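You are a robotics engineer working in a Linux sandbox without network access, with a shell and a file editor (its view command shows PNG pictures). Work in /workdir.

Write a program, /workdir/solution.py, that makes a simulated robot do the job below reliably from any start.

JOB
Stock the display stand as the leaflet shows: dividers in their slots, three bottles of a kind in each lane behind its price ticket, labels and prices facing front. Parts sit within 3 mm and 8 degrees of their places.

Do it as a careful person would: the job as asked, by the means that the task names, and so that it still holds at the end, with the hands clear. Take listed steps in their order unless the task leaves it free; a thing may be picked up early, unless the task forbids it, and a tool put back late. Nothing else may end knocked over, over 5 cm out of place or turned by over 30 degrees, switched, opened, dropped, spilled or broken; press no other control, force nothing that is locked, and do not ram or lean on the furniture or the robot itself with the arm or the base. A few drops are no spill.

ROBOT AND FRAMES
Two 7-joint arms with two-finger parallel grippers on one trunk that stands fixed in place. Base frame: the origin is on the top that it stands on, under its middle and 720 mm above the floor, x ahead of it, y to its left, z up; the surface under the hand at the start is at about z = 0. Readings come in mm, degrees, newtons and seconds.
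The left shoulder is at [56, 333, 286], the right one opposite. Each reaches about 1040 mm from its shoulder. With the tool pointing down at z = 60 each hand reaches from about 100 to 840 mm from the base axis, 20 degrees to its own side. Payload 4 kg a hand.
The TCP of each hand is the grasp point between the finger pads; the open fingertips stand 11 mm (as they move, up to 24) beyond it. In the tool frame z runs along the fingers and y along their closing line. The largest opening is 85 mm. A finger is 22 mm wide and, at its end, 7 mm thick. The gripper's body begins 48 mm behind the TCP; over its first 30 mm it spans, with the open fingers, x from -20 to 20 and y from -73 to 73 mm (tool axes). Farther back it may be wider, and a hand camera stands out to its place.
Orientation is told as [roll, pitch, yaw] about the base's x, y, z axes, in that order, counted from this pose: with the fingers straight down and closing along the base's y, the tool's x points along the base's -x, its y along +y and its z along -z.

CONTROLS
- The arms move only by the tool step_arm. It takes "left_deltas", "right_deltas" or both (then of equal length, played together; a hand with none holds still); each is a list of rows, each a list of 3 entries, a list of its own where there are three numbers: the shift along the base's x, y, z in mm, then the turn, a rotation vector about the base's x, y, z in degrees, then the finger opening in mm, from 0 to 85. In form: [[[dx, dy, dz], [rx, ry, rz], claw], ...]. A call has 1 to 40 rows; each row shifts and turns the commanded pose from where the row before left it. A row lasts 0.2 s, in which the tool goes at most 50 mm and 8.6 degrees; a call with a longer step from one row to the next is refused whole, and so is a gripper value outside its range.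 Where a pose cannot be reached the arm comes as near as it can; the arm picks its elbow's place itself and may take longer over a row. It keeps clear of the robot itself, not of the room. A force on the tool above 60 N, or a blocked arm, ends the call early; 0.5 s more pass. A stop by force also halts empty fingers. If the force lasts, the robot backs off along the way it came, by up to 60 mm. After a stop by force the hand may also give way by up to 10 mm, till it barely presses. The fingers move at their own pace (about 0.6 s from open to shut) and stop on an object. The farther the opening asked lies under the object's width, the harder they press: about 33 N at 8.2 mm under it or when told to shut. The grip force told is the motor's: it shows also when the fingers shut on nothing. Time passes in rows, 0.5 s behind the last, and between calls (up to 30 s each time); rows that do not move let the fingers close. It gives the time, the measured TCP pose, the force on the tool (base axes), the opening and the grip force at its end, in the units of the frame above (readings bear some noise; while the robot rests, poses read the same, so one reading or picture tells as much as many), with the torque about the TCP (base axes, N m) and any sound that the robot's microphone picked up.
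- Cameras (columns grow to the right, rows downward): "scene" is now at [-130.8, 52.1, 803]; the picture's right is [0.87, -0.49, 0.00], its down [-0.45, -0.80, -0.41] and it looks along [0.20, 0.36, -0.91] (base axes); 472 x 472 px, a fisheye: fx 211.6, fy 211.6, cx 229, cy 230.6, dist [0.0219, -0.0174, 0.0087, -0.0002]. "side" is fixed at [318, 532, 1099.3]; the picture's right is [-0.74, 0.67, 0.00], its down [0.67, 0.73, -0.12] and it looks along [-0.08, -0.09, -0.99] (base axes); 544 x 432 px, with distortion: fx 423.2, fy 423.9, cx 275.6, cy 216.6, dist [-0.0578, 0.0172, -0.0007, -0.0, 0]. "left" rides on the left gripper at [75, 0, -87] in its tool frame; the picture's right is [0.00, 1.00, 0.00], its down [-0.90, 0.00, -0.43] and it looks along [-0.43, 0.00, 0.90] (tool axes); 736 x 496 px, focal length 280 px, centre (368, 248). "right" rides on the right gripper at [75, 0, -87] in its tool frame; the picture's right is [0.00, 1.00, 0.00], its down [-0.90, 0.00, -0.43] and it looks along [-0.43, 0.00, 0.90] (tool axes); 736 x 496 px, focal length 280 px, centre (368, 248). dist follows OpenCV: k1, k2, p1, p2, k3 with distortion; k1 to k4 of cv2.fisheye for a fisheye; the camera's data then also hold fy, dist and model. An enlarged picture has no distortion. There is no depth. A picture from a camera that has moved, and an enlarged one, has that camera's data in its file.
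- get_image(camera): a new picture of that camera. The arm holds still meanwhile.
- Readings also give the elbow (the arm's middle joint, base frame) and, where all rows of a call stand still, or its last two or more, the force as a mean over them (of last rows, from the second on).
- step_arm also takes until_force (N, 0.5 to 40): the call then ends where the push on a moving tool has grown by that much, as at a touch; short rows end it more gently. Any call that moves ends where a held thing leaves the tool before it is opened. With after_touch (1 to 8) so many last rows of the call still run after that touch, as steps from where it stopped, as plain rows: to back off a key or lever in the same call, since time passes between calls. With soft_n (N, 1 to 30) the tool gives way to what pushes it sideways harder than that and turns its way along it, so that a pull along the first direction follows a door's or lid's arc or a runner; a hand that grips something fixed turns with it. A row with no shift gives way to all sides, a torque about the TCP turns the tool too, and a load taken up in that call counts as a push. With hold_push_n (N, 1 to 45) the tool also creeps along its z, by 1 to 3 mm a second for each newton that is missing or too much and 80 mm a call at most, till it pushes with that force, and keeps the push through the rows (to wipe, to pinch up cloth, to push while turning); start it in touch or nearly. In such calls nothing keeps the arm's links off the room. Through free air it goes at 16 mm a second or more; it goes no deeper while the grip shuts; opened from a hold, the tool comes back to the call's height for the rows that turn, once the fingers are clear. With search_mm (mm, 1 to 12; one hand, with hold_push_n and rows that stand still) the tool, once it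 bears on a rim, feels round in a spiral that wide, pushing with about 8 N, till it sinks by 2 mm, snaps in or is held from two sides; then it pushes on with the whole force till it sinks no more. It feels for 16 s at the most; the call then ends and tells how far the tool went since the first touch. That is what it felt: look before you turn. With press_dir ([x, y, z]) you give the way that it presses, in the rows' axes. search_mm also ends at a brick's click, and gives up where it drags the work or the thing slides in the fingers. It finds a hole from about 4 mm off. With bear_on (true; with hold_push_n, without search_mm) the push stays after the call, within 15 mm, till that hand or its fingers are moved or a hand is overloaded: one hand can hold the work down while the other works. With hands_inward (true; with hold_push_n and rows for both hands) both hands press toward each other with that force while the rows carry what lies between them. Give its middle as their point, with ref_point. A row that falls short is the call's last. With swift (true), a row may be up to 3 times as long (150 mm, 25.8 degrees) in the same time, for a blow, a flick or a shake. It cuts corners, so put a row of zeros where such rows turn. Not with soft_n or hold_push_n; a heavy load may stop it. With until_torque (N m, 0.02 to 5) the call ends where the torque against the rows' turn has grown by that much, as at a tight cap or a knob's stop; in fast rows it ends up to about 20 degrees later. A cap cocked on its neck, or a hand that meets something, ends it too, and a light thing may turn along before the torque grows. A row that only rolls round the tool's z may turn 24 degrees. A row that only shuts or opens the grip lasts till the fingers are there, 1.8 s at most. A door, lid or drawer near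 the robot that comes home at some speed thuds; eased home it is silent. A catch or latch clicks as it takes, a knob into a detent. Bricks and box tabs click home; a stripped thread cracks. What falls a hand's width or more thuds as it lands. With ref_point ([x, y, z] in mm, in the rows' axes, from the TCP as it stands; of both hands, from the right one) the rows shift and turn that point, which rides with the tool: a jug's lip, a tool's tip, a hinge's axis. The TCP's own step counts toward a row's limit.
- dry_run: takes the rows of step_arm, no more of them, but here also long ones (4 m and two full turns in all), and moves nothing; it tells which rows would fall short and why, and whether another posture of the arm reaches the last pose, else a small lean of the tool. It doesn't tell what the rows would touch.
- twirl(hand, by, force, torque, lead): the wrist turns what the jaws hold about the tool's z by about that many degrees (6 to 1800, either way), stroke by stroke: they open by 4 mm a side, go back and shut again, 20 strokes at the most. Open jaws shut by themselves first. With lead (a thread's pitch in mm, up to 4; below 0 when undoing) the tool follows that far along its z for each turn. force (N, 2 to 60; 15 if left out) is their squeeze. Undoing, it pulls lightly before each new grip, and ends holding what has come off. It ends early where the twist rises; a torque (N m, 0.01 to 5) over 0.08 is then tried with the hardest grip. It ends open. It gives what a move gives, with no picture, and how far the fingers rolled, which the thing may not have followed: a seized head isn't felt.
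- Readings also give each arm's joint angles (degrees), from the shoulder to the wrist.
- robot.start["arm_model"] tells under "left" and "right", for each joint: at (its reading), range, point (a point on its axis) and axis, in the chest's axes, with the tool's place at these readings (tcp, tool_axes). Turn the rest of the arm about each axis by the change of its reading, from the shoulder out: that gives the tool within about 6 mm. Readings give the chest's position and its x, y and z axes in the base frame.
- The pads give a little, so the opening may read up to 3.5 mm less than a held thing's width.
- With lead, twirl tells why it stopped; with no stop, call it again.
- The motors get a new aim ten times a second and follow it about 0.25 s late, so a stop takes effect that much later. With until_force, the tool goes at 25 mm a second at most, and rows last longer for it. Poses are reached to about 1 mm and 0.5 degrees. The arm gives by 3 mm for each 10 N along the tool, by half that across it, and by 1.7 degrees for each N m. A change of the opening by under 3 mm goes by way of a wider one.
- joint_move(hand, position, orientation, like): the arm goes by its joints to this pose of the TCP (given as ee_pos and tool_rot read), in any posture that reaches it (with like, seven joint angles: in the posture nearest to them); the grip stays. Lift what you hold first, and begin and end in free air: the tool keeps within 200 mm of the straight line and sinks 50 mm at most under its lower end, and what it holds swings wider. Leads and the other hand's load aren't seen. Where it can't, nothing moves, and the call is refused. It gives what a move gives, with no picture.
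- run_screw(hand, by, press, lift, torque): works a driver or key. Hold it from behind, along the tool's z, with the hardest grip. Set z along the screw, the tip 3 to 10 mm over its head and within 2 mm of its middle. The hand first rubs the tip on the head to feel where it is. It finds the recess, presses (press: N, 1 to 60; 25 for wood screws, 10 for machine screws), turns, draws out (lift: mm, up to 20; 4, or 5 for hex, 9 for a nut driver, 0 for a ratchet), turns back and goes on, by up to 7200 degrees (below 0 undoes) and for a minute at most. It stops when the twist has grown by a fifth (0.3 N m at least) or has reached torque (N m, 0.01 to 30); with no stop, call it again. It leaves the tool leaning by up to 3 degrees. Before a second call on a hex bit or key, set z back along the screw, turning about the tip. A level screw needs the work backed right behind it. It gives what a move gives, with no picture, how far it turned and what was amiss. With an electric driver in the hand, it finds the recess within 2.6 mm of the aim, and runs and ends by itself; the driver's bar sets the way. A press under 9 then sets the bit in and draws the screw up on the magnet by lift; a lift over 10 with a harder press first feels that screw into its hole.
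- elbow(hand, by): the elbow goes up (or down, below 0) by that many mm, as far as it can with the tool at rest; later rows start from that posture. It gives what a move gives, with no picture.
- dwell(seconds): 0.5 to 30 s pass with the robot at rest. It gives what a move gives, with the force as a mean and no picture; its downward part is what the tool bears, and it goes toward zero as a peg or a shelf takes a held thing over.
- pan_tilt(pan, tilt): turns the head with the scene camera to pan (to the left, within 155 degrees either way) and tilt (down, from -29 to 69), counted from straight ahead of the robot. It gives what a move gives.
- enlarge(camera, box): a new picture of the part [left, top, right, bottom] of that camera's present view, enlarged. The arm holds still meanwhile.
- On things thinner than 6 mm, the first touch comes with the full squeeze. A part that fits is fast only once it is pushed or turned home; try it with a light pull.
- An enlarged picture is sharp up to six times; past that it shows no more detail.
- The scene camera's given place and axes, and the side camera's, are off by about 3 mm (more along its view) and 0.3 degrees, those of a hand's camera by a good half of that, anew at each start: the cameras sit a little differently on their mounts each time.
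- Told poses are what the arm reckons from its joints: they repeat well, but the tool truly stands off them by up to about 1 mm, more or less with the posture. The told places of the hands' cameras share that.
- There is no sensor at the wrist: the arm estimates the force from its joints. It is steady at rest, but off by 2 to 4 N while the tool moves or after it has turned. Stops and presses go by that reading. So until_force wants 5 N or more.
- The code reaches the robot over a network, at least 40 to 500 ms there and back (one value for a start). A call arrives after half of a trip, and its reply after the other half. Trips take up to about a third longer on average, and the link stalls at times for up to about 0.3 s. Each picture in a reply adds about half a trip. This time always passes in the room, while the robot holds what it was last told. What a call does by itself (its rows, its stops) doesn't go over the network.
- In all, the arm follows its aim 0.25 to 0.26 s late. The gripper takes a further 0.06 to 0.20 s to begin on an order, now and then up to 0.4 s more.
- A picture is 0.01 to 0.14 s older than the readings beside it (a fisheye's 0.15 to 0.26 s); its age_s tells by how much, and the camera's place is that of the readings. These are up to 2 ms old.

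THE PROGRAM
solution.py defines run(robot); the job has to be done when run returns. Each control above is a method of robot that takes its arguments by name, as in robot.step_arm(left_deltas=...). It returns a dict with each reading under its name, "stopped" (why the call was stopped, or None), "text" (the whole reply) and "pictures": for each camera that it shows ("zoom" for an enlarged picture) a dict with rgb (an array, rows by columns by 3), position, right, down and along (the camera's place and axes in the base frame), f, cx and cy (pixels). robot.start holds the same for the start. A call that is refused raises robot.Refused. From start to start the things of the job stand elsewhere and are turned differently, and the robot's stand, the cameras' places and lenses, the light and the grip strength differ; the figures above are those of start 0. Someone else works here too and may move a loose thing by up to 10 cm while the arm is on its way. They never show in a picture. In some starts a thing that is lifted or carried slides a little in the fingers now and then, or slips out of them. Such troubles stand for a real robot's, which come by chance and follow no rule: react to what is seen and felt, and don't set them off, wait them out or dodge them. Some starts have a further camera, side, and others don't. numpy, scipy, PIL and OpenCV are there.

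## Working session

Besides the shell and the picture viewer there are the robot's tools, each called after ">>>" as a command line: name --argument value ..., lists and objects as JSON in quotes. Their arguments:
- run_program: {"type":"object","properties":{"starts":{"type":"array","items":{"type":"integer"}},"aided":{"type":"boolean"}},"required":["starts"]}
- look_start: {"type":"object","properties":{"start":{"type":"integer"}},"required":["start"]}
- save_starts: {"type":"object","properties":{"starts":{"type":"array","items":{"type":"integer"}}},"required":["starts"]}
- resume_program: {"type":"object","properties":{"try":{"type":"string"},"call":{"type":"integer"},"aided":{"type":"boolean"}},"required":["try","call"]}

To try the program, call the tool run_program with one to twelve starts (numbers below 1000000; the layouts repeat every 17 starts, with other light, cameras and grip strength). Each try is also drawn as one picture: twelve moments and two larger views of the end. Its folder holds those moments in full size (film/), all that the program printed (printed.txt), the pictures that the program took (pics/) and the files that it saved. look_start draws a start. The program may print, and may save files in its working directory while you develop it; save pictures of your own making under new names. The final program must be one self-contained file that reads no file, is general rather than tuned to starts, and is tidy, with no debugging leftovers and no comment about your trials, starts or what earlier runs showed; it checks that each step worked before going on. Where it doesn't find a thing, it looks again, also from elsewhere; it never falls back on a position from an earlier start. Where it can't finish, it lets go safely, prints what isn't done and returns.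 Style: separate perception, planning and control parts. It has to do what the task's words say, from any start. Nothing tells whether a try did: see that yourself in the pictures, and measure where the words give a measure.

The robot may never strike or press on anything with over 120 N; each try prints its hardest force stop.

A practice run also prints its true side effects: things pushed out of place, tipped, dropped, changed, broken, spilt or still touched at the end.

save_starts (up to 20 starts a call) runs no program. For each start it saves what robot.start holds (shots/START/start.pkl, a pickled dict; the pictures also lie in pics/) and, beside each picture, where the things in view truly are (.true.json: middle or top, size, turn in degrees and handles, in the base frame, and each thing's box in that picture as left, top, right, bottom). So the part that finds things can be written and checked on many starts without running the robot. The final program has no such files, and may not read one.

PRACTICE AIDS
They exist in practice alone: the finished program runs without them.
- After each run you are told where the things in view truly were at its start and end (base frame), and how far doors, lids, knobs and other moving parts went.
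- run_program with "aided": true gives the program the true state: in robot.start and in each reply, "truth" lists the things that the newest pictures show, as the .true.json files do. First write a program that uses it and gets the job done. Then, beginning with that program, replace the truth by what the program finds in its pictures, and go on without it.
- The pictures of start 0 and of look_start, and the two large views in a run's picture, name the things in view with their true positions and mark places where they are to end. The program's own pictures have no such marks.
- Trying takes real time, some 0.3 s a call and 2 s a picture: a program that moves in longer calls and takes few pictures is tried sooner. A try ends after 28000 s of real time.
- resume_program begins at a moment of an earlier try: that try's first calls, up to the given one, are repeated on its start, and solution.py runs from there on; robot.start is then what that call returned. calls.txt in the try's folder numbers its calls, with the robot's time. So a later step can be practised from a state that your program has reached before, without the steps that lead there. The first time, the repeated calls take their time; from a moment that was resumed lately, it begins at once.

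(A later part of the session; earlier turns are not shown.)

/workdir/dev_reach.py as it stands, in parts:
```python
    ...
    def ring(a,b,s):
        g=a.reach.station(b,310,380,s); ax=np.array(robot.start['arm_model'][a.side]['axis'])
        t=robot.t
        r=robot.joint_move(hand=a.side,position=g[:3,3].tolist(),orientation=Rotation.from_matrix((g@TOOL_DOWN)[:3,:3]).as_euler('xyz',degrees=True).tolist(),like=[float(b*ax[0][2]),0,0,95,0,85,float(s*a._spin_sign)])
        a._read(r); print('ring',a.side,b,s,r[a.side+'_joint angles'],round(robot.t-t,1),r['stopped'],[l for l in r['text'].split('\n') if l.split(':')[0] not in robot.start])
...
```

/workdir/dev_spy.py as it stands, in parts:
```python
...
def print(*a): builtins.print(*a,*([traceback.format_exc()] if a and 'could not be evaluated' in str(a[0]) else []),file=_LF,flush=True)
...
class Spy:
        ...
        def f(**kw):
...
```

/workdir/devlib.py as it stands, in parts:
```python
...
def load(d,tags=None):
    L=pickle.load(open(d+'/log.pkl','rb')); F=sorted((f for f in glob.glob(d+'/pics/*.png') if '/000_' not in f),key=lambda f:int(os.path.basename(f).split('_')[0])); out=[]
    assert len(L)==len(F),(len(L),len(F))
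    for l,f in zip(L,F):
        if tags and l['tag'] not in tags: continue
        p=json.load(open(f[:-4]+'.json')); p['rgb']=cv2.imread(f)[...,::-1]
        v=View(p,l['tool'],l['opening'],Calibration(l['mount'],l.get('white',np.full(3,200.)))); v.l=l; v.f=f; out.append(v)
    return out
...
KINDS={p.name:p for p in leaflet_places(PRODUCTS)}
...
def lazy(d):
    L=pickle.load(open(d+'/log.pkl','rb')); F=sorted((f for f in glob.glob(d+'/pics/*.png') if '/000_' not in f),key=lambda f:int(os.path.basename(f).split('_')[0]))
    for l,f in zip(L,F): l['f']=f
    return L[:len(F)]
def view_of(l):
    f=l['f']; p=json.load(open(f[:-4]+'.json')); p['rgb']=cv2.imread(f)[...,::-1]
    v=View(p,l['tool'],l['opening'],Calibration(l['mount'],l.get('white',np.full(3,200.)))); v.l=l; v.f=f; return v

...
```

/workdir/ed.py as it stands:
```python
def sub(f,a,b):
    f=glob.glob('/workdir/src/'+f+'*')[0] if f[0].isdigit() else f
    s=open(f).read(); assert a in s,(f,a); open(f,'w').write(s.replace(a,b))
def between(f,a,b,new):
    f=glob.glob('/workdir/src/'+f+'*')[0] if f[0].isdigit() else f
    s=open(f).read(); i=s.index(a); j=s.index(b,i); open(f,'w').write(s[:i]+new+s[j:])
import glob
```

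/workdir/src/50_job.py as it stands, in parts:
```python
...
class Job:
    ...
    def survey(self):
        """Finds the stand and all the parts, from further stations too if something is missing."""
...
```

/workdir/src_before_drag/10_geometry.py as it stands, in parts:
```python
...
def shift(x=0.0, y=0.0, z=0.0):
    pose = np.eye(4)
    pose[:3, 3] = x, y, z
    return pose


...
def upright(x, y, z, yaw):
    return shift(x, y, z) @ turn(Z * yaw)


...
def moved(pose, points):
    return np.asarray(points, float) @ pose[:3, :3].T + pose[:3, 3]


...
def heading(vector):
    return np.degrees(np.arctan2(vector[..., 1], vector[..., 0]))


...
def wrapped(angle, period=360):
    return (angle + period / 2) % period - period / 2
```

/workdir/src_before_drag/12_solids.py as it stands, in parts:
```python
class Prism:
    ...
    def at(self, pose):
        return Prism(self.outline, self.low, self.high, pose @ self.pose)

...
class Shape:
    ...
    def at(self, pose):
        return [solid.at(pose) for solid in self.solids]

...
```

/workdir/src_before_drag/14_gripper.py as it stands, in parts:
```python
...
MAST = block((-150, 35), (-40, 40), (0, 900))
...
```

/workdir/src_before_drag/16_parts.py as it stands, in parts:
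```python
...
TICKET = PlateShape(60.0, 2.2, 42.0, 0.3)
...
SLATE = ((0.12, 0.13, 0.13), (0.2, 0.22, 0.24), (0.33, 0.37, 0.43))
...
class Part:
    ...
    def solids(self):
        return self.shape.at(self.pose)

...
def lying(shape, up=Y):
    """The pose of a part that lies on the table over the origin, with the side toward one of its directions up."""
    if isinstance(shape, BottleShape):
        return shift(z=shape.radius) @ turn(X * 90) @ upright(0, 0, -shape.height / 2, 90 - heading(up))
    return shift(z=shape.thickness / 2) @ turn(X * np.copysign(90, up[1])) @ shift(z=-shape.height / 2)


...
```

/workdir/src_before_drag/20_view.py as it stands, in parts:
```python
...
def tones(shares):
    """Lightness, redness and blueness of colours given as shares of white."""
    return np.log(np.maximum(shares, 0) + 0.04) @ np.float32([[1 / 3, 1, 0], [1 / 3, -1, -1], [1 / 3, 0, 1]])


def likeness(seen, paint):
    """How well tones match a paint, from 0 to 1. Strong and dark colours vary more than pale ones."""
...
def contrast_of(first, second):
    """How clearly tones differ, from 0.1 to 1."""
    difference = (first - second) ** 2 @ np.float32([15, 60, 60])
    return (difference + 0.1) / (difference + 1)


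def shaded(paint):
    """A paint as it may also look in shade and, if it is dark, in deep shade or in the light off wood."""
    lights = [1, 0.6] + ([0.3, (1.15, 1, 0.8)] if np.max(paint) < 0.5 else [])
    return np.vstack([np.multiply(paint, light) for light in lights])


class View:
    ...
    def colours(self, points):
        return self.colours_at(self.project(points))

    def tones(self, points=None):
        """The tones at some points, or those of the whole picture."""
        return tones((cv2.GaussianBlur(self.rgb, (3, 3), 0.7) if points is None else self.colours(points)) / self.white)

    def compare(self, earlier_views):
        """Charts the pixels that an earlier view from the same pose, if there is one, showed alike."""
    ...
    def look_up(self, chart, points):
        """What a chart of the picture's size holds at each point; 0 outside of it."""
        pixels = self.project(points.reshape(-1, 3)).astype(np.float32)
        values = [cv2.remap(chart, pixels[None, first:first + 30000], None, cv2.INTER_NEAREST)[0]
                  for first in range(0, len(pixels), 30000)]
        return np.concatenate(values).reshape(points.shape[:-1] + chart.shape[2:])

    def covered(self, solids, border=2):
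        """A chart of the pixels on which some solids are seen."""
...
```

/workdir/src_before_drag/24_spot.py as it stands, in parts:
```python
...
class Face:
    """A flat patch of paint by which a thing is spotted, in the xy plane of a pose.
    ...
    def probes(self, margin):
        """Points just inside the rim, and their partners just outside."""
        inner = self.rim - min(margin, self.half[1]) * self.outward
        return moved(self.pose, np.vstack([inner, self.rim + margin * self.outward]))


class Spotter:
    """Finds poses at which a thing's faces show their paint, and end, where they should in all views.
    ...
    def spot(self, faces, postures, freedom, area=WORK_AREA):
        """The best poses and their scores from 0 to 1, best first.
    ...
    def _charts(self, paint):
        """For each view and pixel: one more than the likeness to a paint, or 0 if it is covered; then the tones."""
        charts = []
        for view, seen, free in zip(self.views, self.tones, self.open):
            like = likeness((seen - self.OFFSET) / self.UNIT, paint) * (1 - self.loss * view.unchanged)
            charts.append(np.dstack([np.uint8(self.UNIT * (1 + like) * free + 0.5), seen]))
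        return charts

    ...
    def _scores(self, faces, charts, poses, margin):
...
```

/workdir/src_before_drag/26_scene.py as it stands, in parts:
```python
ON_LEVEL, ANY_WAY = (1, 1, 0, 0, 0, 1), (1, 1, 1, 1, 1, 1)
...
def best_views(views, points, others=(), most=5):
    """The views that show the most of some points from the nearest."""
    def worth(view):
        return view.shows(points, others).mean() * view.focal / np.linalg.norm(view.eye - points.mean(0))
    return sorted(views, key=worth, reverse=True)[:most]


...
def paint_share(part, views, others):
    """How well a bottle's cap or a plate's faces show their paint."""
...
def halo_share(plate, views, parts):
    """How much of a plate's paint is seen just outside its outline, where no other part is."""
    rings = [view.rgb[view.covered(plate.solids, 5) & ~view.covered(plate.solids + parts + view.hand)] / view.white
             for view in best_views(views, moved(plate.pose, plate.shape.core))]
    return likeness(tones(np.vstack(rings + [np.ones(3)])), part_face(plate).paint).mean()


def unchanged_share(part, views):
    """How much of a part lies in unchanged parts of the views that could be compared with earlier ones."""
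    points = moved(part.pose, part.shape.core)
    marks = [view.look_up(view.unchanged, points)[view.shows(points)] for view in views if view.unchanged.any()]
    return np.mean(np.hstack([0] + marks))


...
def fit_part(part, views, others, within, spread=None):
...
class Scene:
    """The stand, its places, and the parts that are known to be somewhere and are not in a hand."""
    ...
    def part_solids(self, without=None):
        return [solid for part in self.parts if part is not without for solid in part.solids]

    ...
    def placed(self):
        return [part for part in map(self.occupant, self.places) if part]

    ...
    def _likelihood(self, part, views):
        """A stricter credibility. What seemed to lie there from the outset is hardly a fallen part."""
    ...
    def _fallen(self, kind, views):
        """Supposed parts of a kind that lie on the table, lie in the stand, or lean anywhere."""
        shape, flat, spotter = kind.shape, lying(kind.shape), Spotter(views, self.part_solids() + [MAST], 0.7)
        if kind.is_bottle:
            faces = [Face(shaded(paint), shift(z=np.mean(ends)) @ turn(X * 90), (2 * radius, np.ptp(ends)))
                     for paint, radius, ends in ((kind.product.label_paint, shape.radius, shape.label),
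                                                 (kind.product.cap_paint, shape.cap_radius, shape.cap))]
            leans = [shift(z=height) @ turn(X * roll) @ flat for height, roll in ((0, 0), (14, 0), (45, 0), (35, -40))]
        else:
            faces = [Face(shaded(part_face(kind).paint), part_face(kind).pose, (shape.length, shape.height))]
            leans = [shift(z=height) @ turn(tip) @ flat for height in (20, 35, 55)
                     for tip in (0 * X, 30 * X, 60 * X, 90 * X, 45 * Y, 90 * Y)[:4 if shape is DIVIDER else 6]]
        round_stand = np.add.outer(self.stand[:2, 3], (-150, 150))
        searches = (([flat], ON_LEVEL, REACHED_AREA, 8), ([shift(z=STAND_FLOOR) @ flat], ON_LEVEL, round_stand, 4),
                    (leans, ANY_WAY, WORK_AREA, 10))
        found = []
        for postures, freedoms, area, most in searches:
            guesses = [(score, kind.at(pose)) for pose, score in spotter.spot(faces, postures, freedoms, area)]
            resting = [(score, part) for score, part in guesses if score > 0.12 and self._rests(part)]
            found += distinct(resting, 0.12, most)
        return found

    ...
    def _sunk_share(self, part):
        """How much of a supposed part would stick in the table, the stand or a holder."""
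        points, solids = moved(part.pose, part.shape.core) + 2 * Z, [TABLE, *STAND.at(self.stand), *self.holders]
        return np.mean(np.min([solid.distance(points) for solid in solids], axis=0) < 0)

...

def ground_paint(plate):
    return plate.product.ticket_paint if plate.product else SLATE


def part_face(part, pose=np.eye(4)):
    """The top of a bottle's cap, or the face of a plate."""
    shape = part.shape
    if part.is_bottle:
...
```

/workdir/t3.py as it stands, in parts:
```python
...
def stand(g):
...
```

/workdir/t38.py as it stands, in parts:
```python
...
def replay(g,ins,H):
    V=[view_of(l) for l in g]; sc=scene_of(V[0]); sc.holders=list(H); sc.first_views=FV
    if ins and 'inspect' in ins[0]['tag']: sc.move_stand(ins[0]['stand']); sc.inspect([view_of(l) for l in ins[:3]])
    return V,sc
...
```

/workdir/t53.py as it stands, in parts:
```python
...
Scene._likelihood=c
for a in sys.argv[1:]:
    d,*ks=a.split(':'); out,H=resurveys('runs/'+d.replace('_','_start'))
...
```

View /workdir/v/a.png

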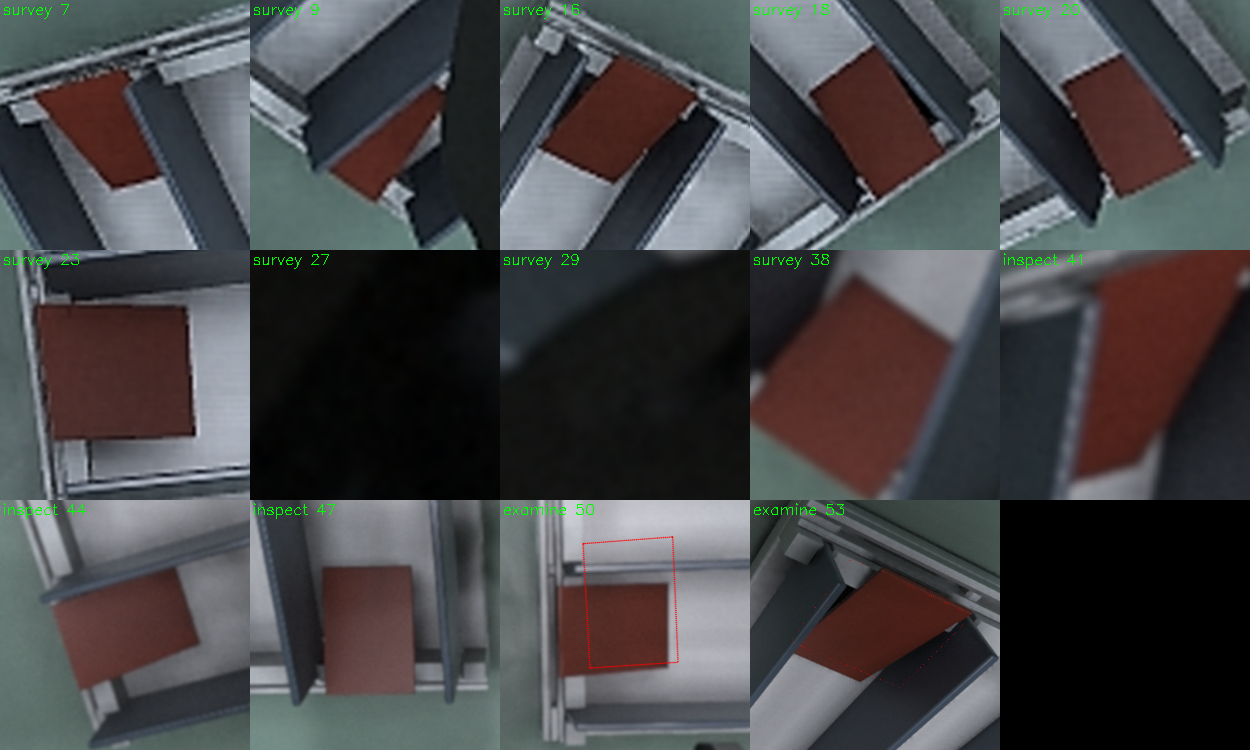

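```bash
cd /workdir && cat src/24_spot.py; sed -n '/^class EdgeFit/,$p' src/20_view.py
```

```text
# Ranges of x and y: where the things are laid out, and where one that has rolled away is still sought.
WORK_AREA = ((20, 660), (-800, 900))
REACHED_AREA = ((-80, 800), (-1000, 1000))


class Face:
    """A flat patch of paint by which a thing is spotted, in the xy plane of a pose.

    Its form is a "rectangle", a "disc", or a "band", of which only the two sides along x count.
    """

    def __init__(self, paint, pose, size, form="rectangle"):
        self.paint, self.pose, self.half = paint, pose, np.array([*size, 0]) / 2
        angles = np.linspace(0, 2 * np.pi, 12, endpoint=False)
        ring = np.column_stack([np.cos(angles), np.sin(angles), 0 * angles])
        sides = grid(np.linspace(-0.9, 0.9, 6), (-1, 1), [0])
        rim, self.outward = {"rectangle": (np.clip(1.5 * ring, -1, 1), np.rint(0.9 * ring)),
                             "disc": (ring, ring), "band": (sides, sides * Y)}[form]
        self.rim = self.half * rim

    def probes(self, margin):
        """Points just inside the rim, and their partners just outside."""
        inner = self.rim - min(margin, self.half[1]) * self.outward
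        return moved(self.pose, np.vstack([inner, self.rim + margin * self.outward]))


class Spotter:
    """Finds poses at which a thing's faces show their paint, and end, where they should in all views.

    Known solids are left out, and paint in unchanged parts of the views loses a share of its worth.
    """

    # Charts hold bytes: these many for a unit of likeness or tone, with tones counted from an offset.
    UNIT, OFFSET = np.float32(50), np.float32([170, 128, 128])

    def __init__(self, views, known=(), loss=0.0):
        self.views, self.loss = views, np.float32(loss)
        self.tones = [np.uint8(np.clip(self.UNIT * view.tones() + self.OFFSET + 0.5, 0, 255)) for view in views]
        self.open = [~view.covered(view.hand, 6) & ~view.covered(known, 1) for view in views]
        self.random = np.random.default_rng(0)

    def spot(self, faces, postures, freedom, area=WORK_AREA):
        """The best poses and their scores from 0 to 1, best first.

        postures are poses of the thing above the origin; freedom scales its shifts and turns in base axes.
        """
        charts = [self._charts(face.paint) for face in faces]
        poses = np.vstack([self._seeds(faces[0], charts[0], posture, area, 30000 // len(postures))
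                           for posture in postures])
        poses, scores = self._thinned(poses, self._scores(faces, charts, poses, 6))
        size = faces[0].half.max()
        for step in np.geomspace(0.25 * size, 1, 8 * np.count_nonzero(freedom)):
            trials = self._varied(poses, faces[0], step * np.multiply(freedom, [1, 1, 1] + 3 * [50 / size]))
            scores = self._scores(faces, charts, trials.reshape(-1, 4, 4), min(2 + step, 8)).reshape(len(poses), -1)
            poses, scores = self._thinned(trials[np.arange(len(poses)), scores.argmax(1)], scores.max(1))
        return list(zip(poses, scores))

    def _charts(self, paint):
        """For each view and pixel: one more than the likeness to a paint, or 0 if it is covered; then the tones."""
        charts = []
        for view, seen, free in zip(self.views, self.tones, self.open):
            like = likeness((seen - self.OFFSET) / self.UNIT, paint) * (1 - self.loss * view.unchanged)
            charts.append(np.dstack([np.uint8(self.UNIT * (1 + like) * free + 0.5), seen]))
        return charts

    @staticmethod
    def _thinned(poses, scores):
        """The best poses in order, but only a few in each small square of the table."""
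        kept, counts = [], collections.Counter()
        for index in np.argsort(-scores):
            square = poses[index, 0, 3] // 12, poses[index, 1, 3] // 12
            counts[square] += 1
            if counts[square] <= 3 and len(kept) < 400:
                kept.append(index)
        return poses[kept], scores[kept]

    def _seeds(self, face, charts, posture, area, count):
        """Poses, turned at random, that put the face's middle where many views show its paint."""
        middle = (posture @ face.pose)[:3, 3]
        points = grid(np.arange(*area[0], 5), np.arange(*area[1], 5), [middle[2]])
        values = np.array([view.look_up(chart, points)[:, 0] / self.UNIT for view, chart in zip(self.views, charts)])
        votes = (np.maximum(values - 1, 0).sum(0) / ((values > 0).sum(0) + 1.5)) ** 4 + 1e-12
        poses = np.tile(np.eye(4), (count, 1, 1))
        poses[:, :3, :3] = Rotation.from_rotvec(np.outer(self.random.uniform(0, 2 * np.pi, count), Z)).as_matrix()
        poses[:, :3, 3] = self.random.choice(points, count, p=votes / votes.sum())
        return poses @ shift(*-middle) @ posture

    def _varied(self, poses, face, spread, count=5):
        """For each pose, itself and some others that are shifted and turned about the face's middle."""
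        changes = self.random.normal(size=(len(poses), count, 6)) * self.random.random((len(poses), count, 6)) * spread
        changes[:, 0] = 0
        turns = Rotation.from_rotvec(changes[..., 3:].reshape(-1, 3), degrees=True).as_matrix()
        trials = (poses @ face.pose)[:, None].repeat(count, 1)
        trials[..., :3, :3] = turns.reshape(-1, count, 3, 3) @ trials[..., :3, :3]
        trials[..., :3, 3] += changes[..., :3]
        return trials @ inverse(face.pose)

    def _scores(self, faces, charts, poses, margin):
        scores = []
        for face, face_charts in zip(faces, charts):
            points = moved_by_each(poses, face.probes(margin))
            placed, merit, weight = poses @ face.pose, 0, 3
            for view, chart in zip(self.views, face_charts):
                inner, outer = np.split(view.look_up(chart, points) / self.UNIT, 2, axis=1)
                seen = (inner[..., 0] > 0) & (outer[..., 0] > 0)
                facing = abs(dot(placed[:, :3, 2], unit(view.eye - placed[:, :3, 3])))
                evidence = (inner[..., 0] - 1) * contrast_of(inner[..., 1:], outer[..., 1:])
                merit = merit + facing * (seen * evidence).sum(1)
                weight = weight + facing * seen.sum(1)
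            scores.append(merit / weight)
        return np.prod(scores, axis=0) ** (1 / len(faces))


class EdgeFit:
    """Fits the numbers that place a shape, so that its edges lie on those of some pictures.

    place(numbers) gives the shape's pose for each view; spread is how far each number may be from 0.
    """

    def __init__(self, shape, views, place, spread, others=()):
        self.shape, self.views, self.place, self.others = shape, views, place, others
        self.spread = np.array(spread, float)
        self.numbers = np.zeros(len(spread))
        self.support, self.count = 0.0, 0

    def _match(self, window, most=1500):
        """The matches, and how many pixels their edges move for each unit of each number."""
        matches = [EdgeMatch(view, self.shape, pose, self.others, window, most)
                   for view, pose in zip(self.views, self.place(self.numbers))]
        nudged = [self.place(self.numbers + nudge) for nudge in 0.001 * np.eye(len(self.numbers))]
        rates = [np.array([match.offsets(poses[i]) for poses in nudged]).T / 0.001 for i, match in enumerate(matches)]
        return matches, rates

    def search(self, window, tries=1500):
        """Tries many numbers at once, and narrows in on those that put the most edges on contrast."""
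        matches = [pair for pair in zip(*self._match(window, 400)) if pair[0].count]
        if not matches:
            return self
        random = np.random.default_rng(0)
        millimetres = np.vstack([rates / match.scale[:, None] for match, rates in matches])
        stiffness = millimetres.T @ millimetres / len(millimetres)
        trials = random.normal(size=(tries, len(self.spread))) * self.spread
        for blur in np.geomspace(window / 8, 0.12, 7):
            scores = -0.002 * (((self.numbers + trials) / self.spread) ** 2).sum(1) * len(millimetres)
            for match, rates in matches:
                steps = np.clip(np.rint(trials @ rates.T / match.STEP).astype(int) + match.steps, 0, 2 * match.steps)
                scores += match.appeal(blur)[np.arange(match.count), steps].sum(1)
            best = trials[np.argsort(-scores)[:30]]
            scatter = np.linalg.inv(stiffness / (0.7 * blur) ** 2 + np.diag(4 / self.spread**2))
            trials = np.vstack([best, best.repeat(20, 0) + random.multivariate_normal(0 * self.spread, scatter, 600)])
        self.numbers = self.numbers + best[0]
        return self

    def refine(self, windows=(1.0, 0.6, 0.5)):
        """Least squares on the nearest edges. Afterwards support is the share of edges that were met."""
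        for window in windows:
            matches, rates = self._match(window)
            rates = np.vstack(rates)
            misses, weights = np.hstack([match.nearest(window) for match in matches])
            slack = np.maximum(0.35 * window * np.hstack([match.scale for match in matches]), 0.6)
            step = np.zeros(len(self.numbers))
            for _ in range(4):
                trust = 0.5 * weights / (1 + ((misses - rates @ step) / slack) ** 2) ** 2
                certainty = rates.T @ (rates * trust[:, None]) + np.diag(self.spread**-2)
                step = np.linalg.solve(certainty, rates.T @ (trust * misses) - self.numbers / self.spread**2)
            self.numbers = self.numbers + step
        self.count = sum(match.lengths.sum() for match in matches)
        self.support = weights[abs(misses - rates @ step) < 1.5 * slack].sum() / max(self.count, 10)
        return self

    @property
    def pose(self):
        return self.place(self.numbers)[0]


def nudge(numbers):
    return shift(*numbers[:3]) @ turn(numbers[3:])


def fit_pose(shape, views, guess, spread, window, others=()):
    """Fits a pose near a guess; spread holds three shifts and three turns in the thing's own axes."""
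    def place(numbers):
        return [guess @ nudge(numbers)] * len(views)
    return EdgeFit(shape, views, place, spread, others).search(window).refine()


def find_mount(views, stand):
    """The camera's offset on its mount, from views of the stand with the hand turned differently.

    Returns the offset in tool axes and the disagreement, in mm, that is left between the views.
    """
    seen = [fit_pose(STAND, [view], stand, (3.5, 3.5, 3.5, 0.25, 0.25, 0.6), 12).pose for view in views]
    seen = [fit_pose(STAND, [view], pose, (1, 1, 1, 0.2, 0.2, 0.2), 4).pose for view, pose in zip(views, seen)]
    in_camera = [view.told @ inverse(view.pose) @ pose for view, pose in zip(views, seen)]
    marks = np.array([(x, y, 30) for x in (-116, 116) for y in (-100, 100)])
    spread = np.array([2.5, 2.5, 4, 0.2, 0.2, 0.2, 10, 10, 0.2, 0.1, 0.1, 5])

    def mount(numbers):
        return shift(*CAMERA) @ nudge(numbers[:6]) @ shift(*-CAMERA)

    def errors(numbers):
        expected = moved(stand @ nudge(numbers[6:]), marks)
        return np.ravel([moved(view.tool @ mount(numbers) @ inverse(view.tool) @ pose, marks) - expected
                         for view, pose in zip(views, in_camera)])

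    numbers = optimize.least_squares(lambda n: np.r_[errors(n) / 0.3, n / spread], np.zeros(12)).x
    return mount(numbers), abs(errors(numbers)).max()
```

```bash
cd /workdir && (I=1 N=6 python3 t53.py 030_330:-1:-2 > o1.txt 2>&1 & cat > t78.py <<'EOF'
# replay re-surveys of a resumed run: t78.py resumed original k...
import sys; A=sys.argv[1:]; sys.argv=['x']; exec(open('t53.py').read())
_,H=resurveys('runs/'+A[1].replace('_','_start'))
L=lazy('runs/'+A[0].replace('_','_start')); G=[(k,list(g)) for k,g in itertools.groupby(L,key=lambda l:l['tag'])]
out=[(g[:16],G[i+1][1][:6]) for i,(k,g) in enumerate(G) if k=='survey' and len(g)>=16]
resurveys=lambda d:(out,H); sys.argv=['x',':'.join([A[0]]+A[2:])]; exec('for a in'+open('t53.py').read().split('for a in',1)[1])
EOF
I=1 N=6 python3 t78.py 032_330 030_330 0 1 > o2.txt 2>&1; wait); cut -c1-200 o1.txt o2.txt
```

```text
030_330 -1 48s missing [] TRUE [('price ticket', [296.0, 302.0, 27.0], 90)]
   * 0.56 iron ticket [296. 299.  27.] [-0.3 -2.6  0.3] 89/90
     0.55 iron ticket [296. 300.  27.] [-0.3 -2.3  0.5] 91/90
     0.41 iron ticket [303. 308.  19.] [ 6.8  6.  -8.4] 97/90
     0.38 iron ticket [302. 298.  18.] [ 5.7 -3.8 -8.8] 90/90
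     0.38 iron ticket [293. 300.  26.] [-2.6 -1.7 -0.8] 87/90
     0.33 iron ticket [302. 293.  15.] [  5.7  -8.7 -11.9] 90/90
030_330 -2 44s missing [] TRUE [('price ticket', [296.0, 302.0, 27.0], 90)]
   * 0.29 iron ticket [303. 310.  17.] [  6.6   8.1 -10.4] 84/90
     0.28 iron ticket [301. 291.  15.] [  4.8 -11.  -11.9] 90/90
     0.22 iron ticket [293. 303.  22.] [-2.7  0.8 -5.3] 86/90
     0.22 iron ticket [293. 303.  22.] [-2.9  0.8 -5.1] 87/90
     0.19 iron ticket [415.  51.  29.] [  52.2 -204.7   -7.3] 0/0
     0.00 iron ticket [149.  53.  29.] [ 26.2 -85.8   0. ] 0/0
032_330 0 46s missing [] TRUE [('price ticket', [296.0, 302.0, 27.0], 90)]
   * 0.33 iron ticket [293. 302.  28.] [-2.7 -0.1  1. ] 89/90
     0.27 iron ticket [302. 293.  17.] [ 6.2 -8.5 -9.9] 89/90
     0.25 iron ticket [303. 307.  22.] [ 7.   5.2 -4.8] 83/90
     0.24 iron ticket [303. 310.  26.] [ 6.9  7.9 -0.9] 112/90
     0.23 iron ticket [302. 310.  20.] [ 5.8  8.4 -6.8] 91/90
     0.21 iron ticket [301. 291.  23.] [  4.8 -11.3  -3.8] 88/90
032_330 1 46s missing [] TRUE [('price ticket', [296.0, 302.0, 27.0], 89)]
   * 0.39 iron ticket [303. 308.  22.] [ 7.2  6.3 -5.3] 85/89
     0.38 iron ticket [294. 300.  29.] [-1.7 -2.   1.6] 92/89
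     0.37 iron ticket [303. 308.  20.] [ 7.   6.4 -6.9] 89/89
     0.26 iron ticket [300. 291.  23.] [  4.4 -10.7  -4. ] 86/89
     0.24 iron ticket [304. 308.  27.] [8.  5.6 0.4] 110/89
     0.22 iron ticket [292. 308.  38.] [-3.7  6.3 11.2] 91/89
```

```bash
cd /workdir && sed -n '1,/^class EdgeMatch/p' src/20_view.py; for d in runs/02[5-9]_* runs/030_*; do n=$(grep -A8 '^surveyed' $d/log.txt | grep -E "TRUE (lane|price).*tilt ([1-9][0-9]|1[0-6][0-9])( |$)" | wc -l); echo -n "${d#runs/}:$n:$(ls $d/pics 2>/dev/null | wc -l) "; done
```

```text
# ======================================================================================
# Perception: finding the things in pictures and measuring their poses
# ======================================================================================

@dataclass
class Calibration:
    """A hand camera's offset on its mount, in tool axes, and the colour that it gives to white."""
    mount: np.ndarray
    white: np.ndarray


def tones(shares):
    """Lightness, redness and blueness of colours given as shares of white."""
    return np.log(np.maximum(shares, 0) + 0.04) @ np.float32([[1 / 3, 1, 0], [1 / 3, -1, -1], [1 / 3, 0, 1]])


def likeness(seen, paint):
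    """How well tones match a paint, from 0 to 1. Strong and dark colours vary more than pale ones."""
    best = 0
    for tone in tones(np.float32(paint)):
        hue_range = 0.05 + 0.25 * np.hypot(*tone[1:]) + 0.02 * tone[0] ** 2
        miss = (seen - tone) / np.float32([0.22 - 0.1 * tone[0], hue_range, hue_range])
        best = np.maximum(best, np.exp(-0.5 * dot(miss, miss)))
    return best


def contrast_of(first, second):
    """How clearly tones differ, from 0.1 to 1."""
    difference = (first - second) ** 2 @ np.float32([15, 60, 60])
    return (difference + 0.1) / (difference + 1)


def shaded(paint):
    """A paint as it may also look in shade and, if it is dark, in deep shade or in the light off wood."""
    lights = [1, 0.6] + ([0.3, (1.15, 1, 0.8)] if np.max(paint) < 0.5 else [])
    return np.vstack([np.multiply(paint, light) for light in lights])


class View:
    """A picture from a hand camera, with the camera's pose and the hand that stands in its way."""

    def __init__(self, picture, tool, opening, calibration):
        self.rgb = picture["rgb"].astype(np.float32)
        self.size = np.array(self.rgb.shape[1::-1])
        self.focal, self.centre = picture["f"], np.array([picture["cx"], picture["cy"]]) - 0.5
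        self.told = shift(*picture["position"])
        self.told[:3, :3] = np.column_stack([picture["right"], picture["down"], picture["along"]])
        self.tool, self.opening = tool, opening
        self.unchanged = np.zeros(self.rgb.shape[:2], np.uint8)
        self.hand = [solid.at(tool) for solid in gripper_solids(opening)]
        self.calibrate(calibration)

    def calibrate(self, calibration):
        self.pose = self.tool @ calibration.mount @ inverse(self.tool) @ self.told
        self.eye, self.white = self.pose[:3, 3], np.float32(calibration.white)

    def carried(self, motion):
        """The same picture, as if the whole hand had stood elsewhere by a small motion."""
        view = copy.copy(self)
        view.pose, view.eye = motion @ self.pose, moved(motion, self.eye)
        view.hand = [solid.at(motion) for solid in self.hand]
        return view

    def project(self, points):
        local = self.pose[:3, :3].T @ points.reshape(-1, 3).T - (self.eye @ self.pose[:3, :3])[:, None]
        pixels = self.centre[:, None] + local[:2] * (self.focal / np.maximum(local[2], 1.0))
        return np.stack(pixels, -1).reshape(*points.shape[:-1], 2)

    def colours_at(self, pixels):
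        flat = pixels.reshape(-1, pixels.shape[-2], 2).astype(np.float32)
        colours = cv2.remap(self.rgb, flat, None, cv2.INTER_CUBIC, borderMode=cv2.BORDER_REPLICATE)
        return colours.reshape(*pixels.shape[:-1], 3)

    def colours(self, points):
        return self.colours_at(self.project(points))

    def tones(self, points=None):
        """The tones at some points, or those of the whole picture."""
        return tones((cv2.GaussianBlur(self.rgb, (3, 3), 0.7) if points is None else self.colours(points)) / self.white)

    def compare(self, earlier_views):
        """Charts the pixels that an earlier view from the same pose, if there is one, showed alike."""
        marks = moved(self.pose, grid((-200, 200), (-200, 200), [450]))
        for earlier in earlier_views:
            if earlier is not self and abs(earlier.project(marks) - self.project(marks)).max() < 15:
                warp = cv2.getPerspectiveTransform(np.float32(earlier.project(marks)), np.float32(self.project(marks)))
                before, now = cv2.warpPerspective(earlier.tones(), warp, self.size), self.tones()
                now -= np.median((now - before)[::4, ::4], axis=(0, 1))
                excess = np.maximum(now - cv2.dilate(before, None), cv2.erode(before, None) - now)
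                self.unchanged = cv2.erode(np.uint8((excess < (0.15, 0.07, 0.07)).all(-1)), None)

    def look_up(self, chart, points):
        """What a chart of the picture's size holds at each point; 0 outside of it."""
        pixels = self.project(points.reshape(-1, 3)).astype(np.float32)
        values = [cv2.remap(chart, pixels[None, first:first + 30000], None, cv2.INTER_NEAREST)[0]
                  for first in range(0, len(pixels), 30000)]
        return np.concatenate(values).reshape(points.shape[:-1] + chart.shape[2:])

    def covered(self, solids, border=2):
        """A chart of the pixels on which some solids are seen."""
        chart = np.zeros(self.rgb.shape[:2], np.uint8)
        for solid in solids:
            points = solid.outline_points[(solid.outline_points - self.eye) @ self.pose[:3, 2] > 8]
            if len(points):
                cv2.fillConvexPoly(chart, cv2.convexHull(self.project(points).astype(np.int32)), 1)
        return cv2.dilate(chart, np.ones((2 * border + 1,) * 2)) > 0

    def shows(self, points, others=(), border=3):
        pixels = self.project(points)
        shown = ((pixels > border) & (pixels < self.size - 1 - border)).all(-1)
        shown[shown] = ~hidden([*self.hand, *others], self.eye, points[shown], 1.5)
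        return shown


class EdgeMatch:
025_start200:2:254 025_start201:2:218 025_start202:2:146 025_start203:2:264 025_start205:4:294 025_start206:2:220 025_start207:2:168 025_start209:5:318 026_start208:1:576 026_start218:0:340 026_start222:0:278 026_start225:1:468 026_start232:0:280 026_start236:0:330 026_start243:0:302 026_start255:1:416 027_start206:0:294 027_start207:0:322 027_start210:0:344 027_start211:0:294 027_start212:3:536 027_start214:0:432 027_start217:0:286 027_start237:1:360 028_start237:0:82 029_start300:0:400 029_start301:0:308 029_start303:0:332 029_start306:0:340 029_start307:0:380 029_start310:0:358 029_start311:1:336 029_start315:0:414 030_start320:3:392 030_start321:5:332 030_start324:4:340 030_start326:3:302 030_start328:3:262 030_start329:7:234 030_start330:2:190 030_start332:3:216 
```

```bash
cd /workdir && cat > t79.py <<'EOF'
# collect features of fallen-plate candidates: t79.py run ...  -> feat/*.pkl
import sys; A=sys.argv[1:]; sys.argv=['x']; exec(open('t38.py').read()); os.makedirs('feat',exist_ok=True)
R=[]
def explained(s,p,views,reach=20):
    out=[]; paint=shaded(part_face(p).paint)
    for v in best_views(views,moved(p.pose,p.shape.core),s.solids()):
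        k=v.focal/np.linalg.norm(v.eye-p.middle); free=~v.covered(s.part_solids()+v.hand)
        near=v.covered(p.solids,int(reach*k))&free; ins=v.covered(p.solids,0)[near]; ins2=v.covered(p.solids,max(int(2*k),1))[near]; ring=v.covered(p.solids,int(8*k))[near]&~ins2
        t=tones(v.rgb[near]/v.white)
        out.append([[x/k**2 for x in (ins.sum(),l[ins].sum(),ring.sum(),l[ring].sum(),(~ins2).sum(),l[~ins2].sum())] for l in (likeness(t,part_face(p).paint),likeness(t,paint))])
    return np.array(out)
_c=Scene._likelihood
def c(s,p,v):
    r=_c(s,p,v)
    if r and not p.is_bottle:
        o=s.solids(); b=best_views(v,moved(p.pose,p.shape.core),o); f=fit_part(p,b,o,3)
        R.append(dict(r=r,name=p.name,pose=p.pose,middle=p.middle,stands=p.stands,sup=f.support,count=f.count,paint=paint_share(p,b,o),halo=halo_share(p,v,s.part_solids()),unch=unchanged_share(p,v),sunk=s._sunk_share(p),ex=explained(s,p,v)))
    return r
Scene._likelihood=c
for d in A:
    out,H=resurveys('runs/'+d)
    for k in range(len(out)):
        T={}
        for l in out[k][0]:
            for x in l['truth'] or []: T[x['name'],tuple(np.round(np.array(x['centre'])/20))]=x
        if not any(10<x['tilt']<170 and 'bottle' not in x['name'] for x in T.values()): continue
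        R.clear(); V,sc=replay(*out[k],H); V+=[view_of(l) for l in out[k][1][:3] if 'inspect' in l['tag']]
        sc.survey(V); pickle.dump((list(T.values()),R),open('feat/%s_%d.pkl'%(d,k),'wb')); print(d,k,len(R),flush=True)
EOF
export OMP_NUM_THREADS=1 OPENBLAS_NUM_THREADS=1
(python3 t79.py 025_start{200,201,202,203,205,206,207,209} 026_start{208,225,255} 027_start237 029_start311 > o1.txt 2>&1 &) ; python3 t79.py 030_start{330,320,321,324,326,328,329,332} > o2.txt 2>&1 &
sleep 570; cat o1.txt o2.txt | wc -l
```

```text
27
```

```bash
cd /workdir && for i in $(seq 56); do pgrep -f t79.py >/dev/null || break; sleep 10; done; cat o1.txt o2.txt | wc -l; tail -2 o1.txt o2.txt
```

```text
51tail: option used in invalid context -- 2
```

```bash
cd /workdir && for i in $(seq 50); do pgrep -f "python3 t79.py" | grep -v $$ | xargs -r ps -o comm= -p | grep -q python || break; sleep 10; done; cat > t80.py <<'EOF'
import pickle,glob,numpy as np,sys
D=[(f[5:-4],*pickle.load(open(f,'rb'))) for f in sorted(glob.glob('feat/*.pkl'))]
for n,T,R in D:
    for c in R:
        ts=[t for t in T if c['name'].split()[-1] in t['name']]; t=min(ts,key=lambda t:np.linalg.norm(t['centre']-c['middle'])); c['e']=np.linalg.norm(t['centre']-c['middle']); c['t']=t
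        for j in (0,1):
            a,l,ra,rl,oa,ol=c['ex'][:,j].sum(0); c['in%d'%j]=l/(a+50); c['ring%d'%j]=rl/(ra+20); c['area%d'%j]=l; c['expl%d'%j]=l/(l+ol+20); c['ex8%d'%j]=l/(l+rl+20)
F={'r':'r','halo3':'r*(1-halo)**2','rel':'r*max(1-ring0/(in0+.01),0.01)','rel3':'r*max(1-ring0/(in0+.01),0.01)**3','rel1_3':'r*max(1-ring1/(in1+.01),0.01)**3','ex8':'r*ex80**3','ex81':'r*ex81**3','ex81_6':'r*ex81**6','expl':'r*expl1**2',
 'diff':'r*max(in1-ring1,.01)','sup2':'r*sup','sup3':'r*sup**2*(1-halo)','area':'r*area1**.5'}
for k,f in F.items():
    res=[];bad=[]
    for n,T,R in D:
        for t in T:
            if 10<t['tilt']<170 and 'bottle' not in t['name']:
                C=[c for c in R if c['t'] is t and c['e']<60]
                if not C: res.append(4); continue
                b=max(C,key=lambda c:eval(f,None,c)); s=eval(f,None,b)
                ph=[c for c in R if c['name']==b['name'] and c['e']>60 and eval(f,None,c)>s]
                res.append(3 if ph else 0 if b['e']<6 else 1 if min(c['e'] for c in C)<6 else 2)
                if res[-1]: bad.append('%s:%s:%d:%.0f'%(n[1:].replace('start',''),b['name'][:3],res[-1],b['e']))
    print(k,np.bincount(res,minlength=5),*bad)
EOF
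python3 t80.py
```

```text
r [50  1  3  0  1] 25_205_2:lut:2:16 25_205_3:lut:2:17 30_329_1:div:2:7 30_330_0:iro:1:15
halo3 [50  1  3  0  1] 25_205_2:lut:2:16 25_205_3:lut:2:17 30_329_1:div:2:7 30_330_0:iro:1:6
rel [50  1  3  0  1] 25_205_2:lut:2:32 25_205_3:lut:2:17 30_329_1:div:2:7 30_330_0:iro:1:6
rel3 [50  1  2  1  1] 25_205_2:lut:2:32 25_205_3:lut:3:17 30_329_1:div:2:7 30_330_0:iro:1:6
rel1_3 [50  1  2  1  1] 25_205_2:lut:2:32 25_205_3:lut:3:17 30_329_1:div:2:7 30_330_0:iro:1:6
ex8 [50  1  3  0  1] 25_205_2:lut:2:16 25_205_3:lut:2:17 30_329_1:div:2:7 30_330_0:iro:1:6
ex81 [50  1  3  0  1] 25_205_2:lut:2:16 25_205_3:lut:2:17 30_329_1:div:2:7 30_330_0:iro:1:6
ex81_6 [50  1  3  0  1] 25_205_2:lut:2:16 25_205_3:lut:2:17 30_329_1:div:2:7 30_330_0:iro:1:6
expl [50  1  3  0  1] 25_205_2:lut:2:16 25_205_3:lut:2:17 30_329_1:div:2:7 30_330_0:iro:1:6
diff [50  1  3  0  1] 25_205_2:lut:2:32 25_205_3:lut:2:17 30_329_1:div:2:7 30_330_0:iro:1:6
sup2 [50  1  3  0  1] 25_205_2:lut:2:16 25_205_3:lut:2:17 30_329_1:div:2:7 30_330_0:iro:1:17
sup3 [50  1  3  0  1] 25_205_2:lut:2:16 25_205_3:lut:2:17 30_329_1:div:2:7 30_330_0:iro:1:6
area [50  1  3  0  1] 25_205_2:lut:2:16 25_205_3:lut:2:17 30_329_1:div:2:7 30_330_0:iro:1:15
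```

```bash
cd /workdir && export OMP_NUM_THREADS=1 OPENBLAS_NUM_THREADS=1; I=1 D=1 N=6 python3 t53.py 025_205:2:3 | cut -c1-200
```

```text
025_205 2 29s missing [] TRUE [('price ticket', [297.0, 16.0, 15.0], 90)]
   * 0.29 lutein ticket [285.  26.  15.] [-11.9  10.1   0.1] 90/90
     0.22 lutein ticket [282.  30.  40.] [-14.5  13.8  24.6] 57/90
     0.19 lutein ticket [289.  28.  37.] [-8.  11.8 22.3] 86/90
     0.17 lutein ticket [303.   5.  15.] [  6.  -11.1   0.1] 90/90
     0.16 lutein ticket [297.   8.  27.] [-0.  -7.8 11.9] 97/90
     0.15 lutein ticket [300.  20.  27.] [ 2.5  3.6 12.3] 85/90
025_205 3 28s missing [] TRUE [('price ticket', [297.0, 16.0, 15.0], 90)]
   * 0.26 lutein ticket [283.   7.  15.] [-14.5  -8.7   0.1] 90/90
     0.08 lutein ticket [300.  17.  20.] [3.4 1.  5.1] 65/90
     0.08 lutein ticket [ 423. -914.   -0.] [ 272.8 -774.3  -29.3] 92/0
     0.06 lutein ticket [301.  21.  17.] [4.4 5.3 1.8] 88/90
     0.05 lutein ticket [ 416. -903.    5.] [ 265.7 -762.9  -23.8] 85/0
     0.04 lutein ticket [282.   6.  13.] [-14.7  -9.8  -2.3] 88/90
```

View /workdir/v/a.png

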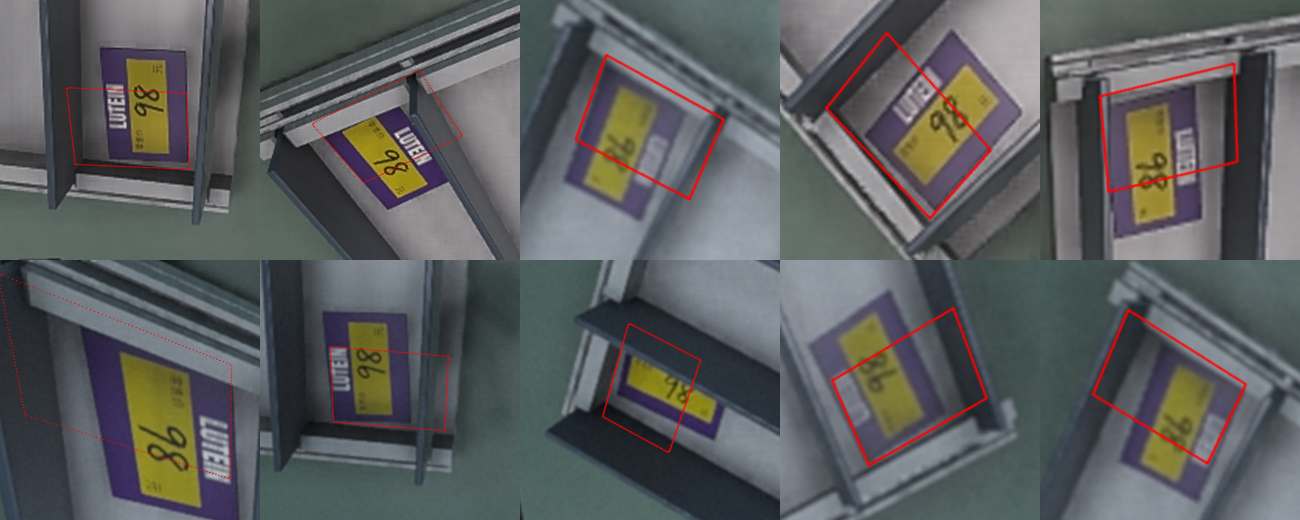

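```bash
cd /workdir && cat > t81.py <<'EOF'
import sys; A=sys.argv[1:]; sys.argv=['x']; exec(open('t38.py').read())
out,H=resurveys('runs/025_start205'); k=2
V,sc=replay(*out[k],H); V+=[view_of(l) for l in out[k][1][:3] if 'inspect' in l['tag']]
sc.parts=sc.placed()
for v in V: v.compare(sc.first_views)
t=[x for v in V for x in v.l['truth'] if x['tilt']==90][0]; print(t)
kind=KINDS['lutein ticket']; p=kind.at(upright(*t['centre'][:2],14,t['yaw'])@lying(TICKET))
sp=Spotter(V,sc.part_solids()+[MAST],0.7); faces=[Face(shaded(part_face(kind).paint), part_face(kind).pose, (60,42))]; ch=[sp._charts(faces[0].paint)]
print('true',sp._scores(faces,ch,p.pose[None],3), sc._likelihood(p.at(p.pose),V))
G=sp.spot(faces,[shift(z=14)@lying(TICKET)],ON_LEVEL,np.add.outer(sc.stand[:2,3],(-150,150)))
for pose,s in G[:14]: print('%.2f'%s,(kind.at(pose).middle-p.middle).round(),round(wrapped(heading(pose[:3,0])-t['yaw'],180)))
pts=moved(p.pose,faces[0].probes(3))
for v,c in zip(V,ch[0]):
    i,o=np.split(v.look_up(c,pts)/sp.UNIT,2)
    if (i[:,0]>0).sum()>5: print((i[:,0]-1).round(1),contrast_of(i[:,1:],o[:,1:]).round(1),np.median(v.colours(pts[:12])/v.white,axis=0),v.look_up(v.unchanged,pts[:12]).sum())
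EOF
python3 t81.py
```

```text
{'name': 'price ticket', 'centre': [297.0, 16.0, 15.0], 'size': [60.0, 2.0, 42.0], 'yaw': -8.0, 'tilt': 90, 'foot_top_z': [14.0, 16.0]}
true [0.28] 0.3439562541653104
0.33 [-0. -2.  0.] 71
0.32 [-0. -2.  0.] 70
0.32 [ 1. -2.  0.] 72
0.31 [ 0. -2.  0.] 70
0.31 [-1. -2.  0.] 70
0.31 [ 1. -1.  0.] 72
0.31 [-0. -2.  0.] 71
0.29 [-0. -1.  0.] -67
0.29 [-1. -1.  0.] -66
0.29 [-1.  0.  0.] -1
0.28 [-1. -1.  0.] -70
0.28 [-0.  0.  0.] 0
0.28 [-7. 11.  0.] -48
0.28 [-1. -0.  0.] 2
[0.  0.2 0.3 0.3 0.3 0.2 0.  0.1 0.1 0.  0.1 0.1] [0.8 0.9 0.9 0.9 0.8 0.9 0.9 0.8 0.7 0.1 0.9 0.9] [0.44 0.39 0.46] 0
[0.1 0.1 0.2 0.2 0.2 0.2 0.  0.1 0.1 0.  0.1 0.1] [0.8 0.9 0.9 0.9 0.8 0.8 0.6 0.5 0.7 0.2 0.8 0.8] [0.44 0.4  0.48] 0
[0.1 0.1 0.2 0.3 0.3 0.3 0.  0.3 0.2 0.  0.2 0.1] [0.8 0.8 0.9 0.9 0.9 0.9 0.9 0.8 0.9 0.2 0.9 0.8] [0.41 0.36 0.48] 0
[ 0.1  0.2  0.9  0.8  0.9  0.8  0.  -1.  -1.  -1.  -1.  -1. ] [0.9 0.9 1.  1.  1.  0.9 0.9 0.9 0.6 0.7 0.1 0.4] [0.26 0.25 0.33] 0
[ 0.  -1.  -1.  -1.  -1.  -1.   0.1  0.9  0.8  0.   0.8  0.5] [0.9 0.3 0.7 0.4 0.1 0.1 0.9 0.9 1.  0.3 1.  0.9] [0.23 0.19 0.29] 0
[0.  0.1 0.1 0.1 0.1 0.1 0.1 0.3 0.3 0.  0.2 0.2] [0.8 0.9 0.8 0.8 0.8 0.8 0.6 0.8 0.9 0.5 0.9 0.9] [0.45 0.4  0.53] 0
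[0.1 0.1 0.3 0.3 0.4 0.4 0.  0.5 0.5 0.  0.3 0.3] [0.9 0.9 0.9 0.9 0.9 0.9 0.8 0.9 0.9 0.2 0.9 0.9] [0.36 0.31 0.42] 0
[ 0.   0.2  0.2 -1.  -1.   0.1  0.1  0.3  0.4  0.   0.4  0.4] [0.9 0.9 0.8 0.8 0.8 0.8 0.9 0.9 0.9 0.4 0.9 0.9] [0.4  0.36 0.46] 0
[ 0.9  0.9  0.9  0.9  1.   0.9  0.9 -1.  -1.  -1.  -1.  -1. ] [1.  1.  1.  1.  1.  1.  0.9 0.2 0.1 0.1 0.1 0.1] [0.24 0.21 0.32] 0
[0.3 0.3 0.2 0.3 0.4 0.5 0.1 0.7 0.8 0.  0.8 0.7] [0.9 0.9 0.9 0.9 0.9 0.9 0.6 0.9 0.9 0.6 1.  1. ] [0.31 0.26 0.4 ] 0
[ 0.1  0.8  0.8  0.9  1.   0.   0.   0.   0.   0.1 -1.   0.9] [0.9 1.  1.  1.  1.  0.1 0.3 0.7 0.6 0.8 0.9 1. ] [0.32 0.24 0.45] 0
```

```bash
cd /workdir && cat > e3.py <<'EOF'
exec(open('ed.py').read())
sub('26','''def ground_paint(plate):
    return plate.product.ticket_paint if plate.product else SLATE
''','''def ground_paint(plate):
    """A plate's paint. A fallen ticket may look washed out, as it mirrors the light from above."""
    if plate.product is None:
        return SLATE
    paint = plate.product.ticket_paint
    return paint if plate.stands else (*paint, 0.48 * np.array(paint[-1]) + 0.2)
''')
sub('26','''            faces = [Face(shaded(part_face(kind).paint), part_face(kind).pose, (shape.length, shape.height))]
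''','''            faces = [Face(shaded(part_face(kind.at(flat)).paint), part_face(kind).pose, (shape.length, shape.height))]
''')
EOF
python3 e3.py; python3 t81.py | head -8; mv feat feat0; export OMP_NUM_THREADS=1 OPENBLAS_NUM_THREADS=1; sed -i "s/and 'bottle' not in x\['name'\] for x in T/and 'ticket' in x['name'] for x in T/" t79.py
(python3 t79.py 025_start{205,200,201,202,203,206,207,209} 026_start{208,225,255} 027_start237 029_start311 030_start328 > o1.txt 2>&1 & python3 t79.py 030_start{330,320,321,324,326,329,332} > o2.txt 2>&1; wait); python3 t80.py
```

```text
{'name': 'price ticket', 'centre': [297.0, 16.0, 15.0], 'size': [60.0, 2.0, 42.0], 'yaw': -8.0, 'tilt': 90, 'foot_top_z': [14.0, 16.0]}
true [0.28] 0.3349183139593281
0.33 [-0. -2.  0.] 71
0.32 [-0. -2.  0.] 70
0.32 [ 1. -2.  0.] 72
0.31 [ 0. -2.  0.] 70
0.31 [-1. -2.  0.] 70
0.31 [ 1. -1.  0.] 72
Still running in the background as job /tmp/bash_jobs.1000/90daeddd9b4c (pid 13344).
```

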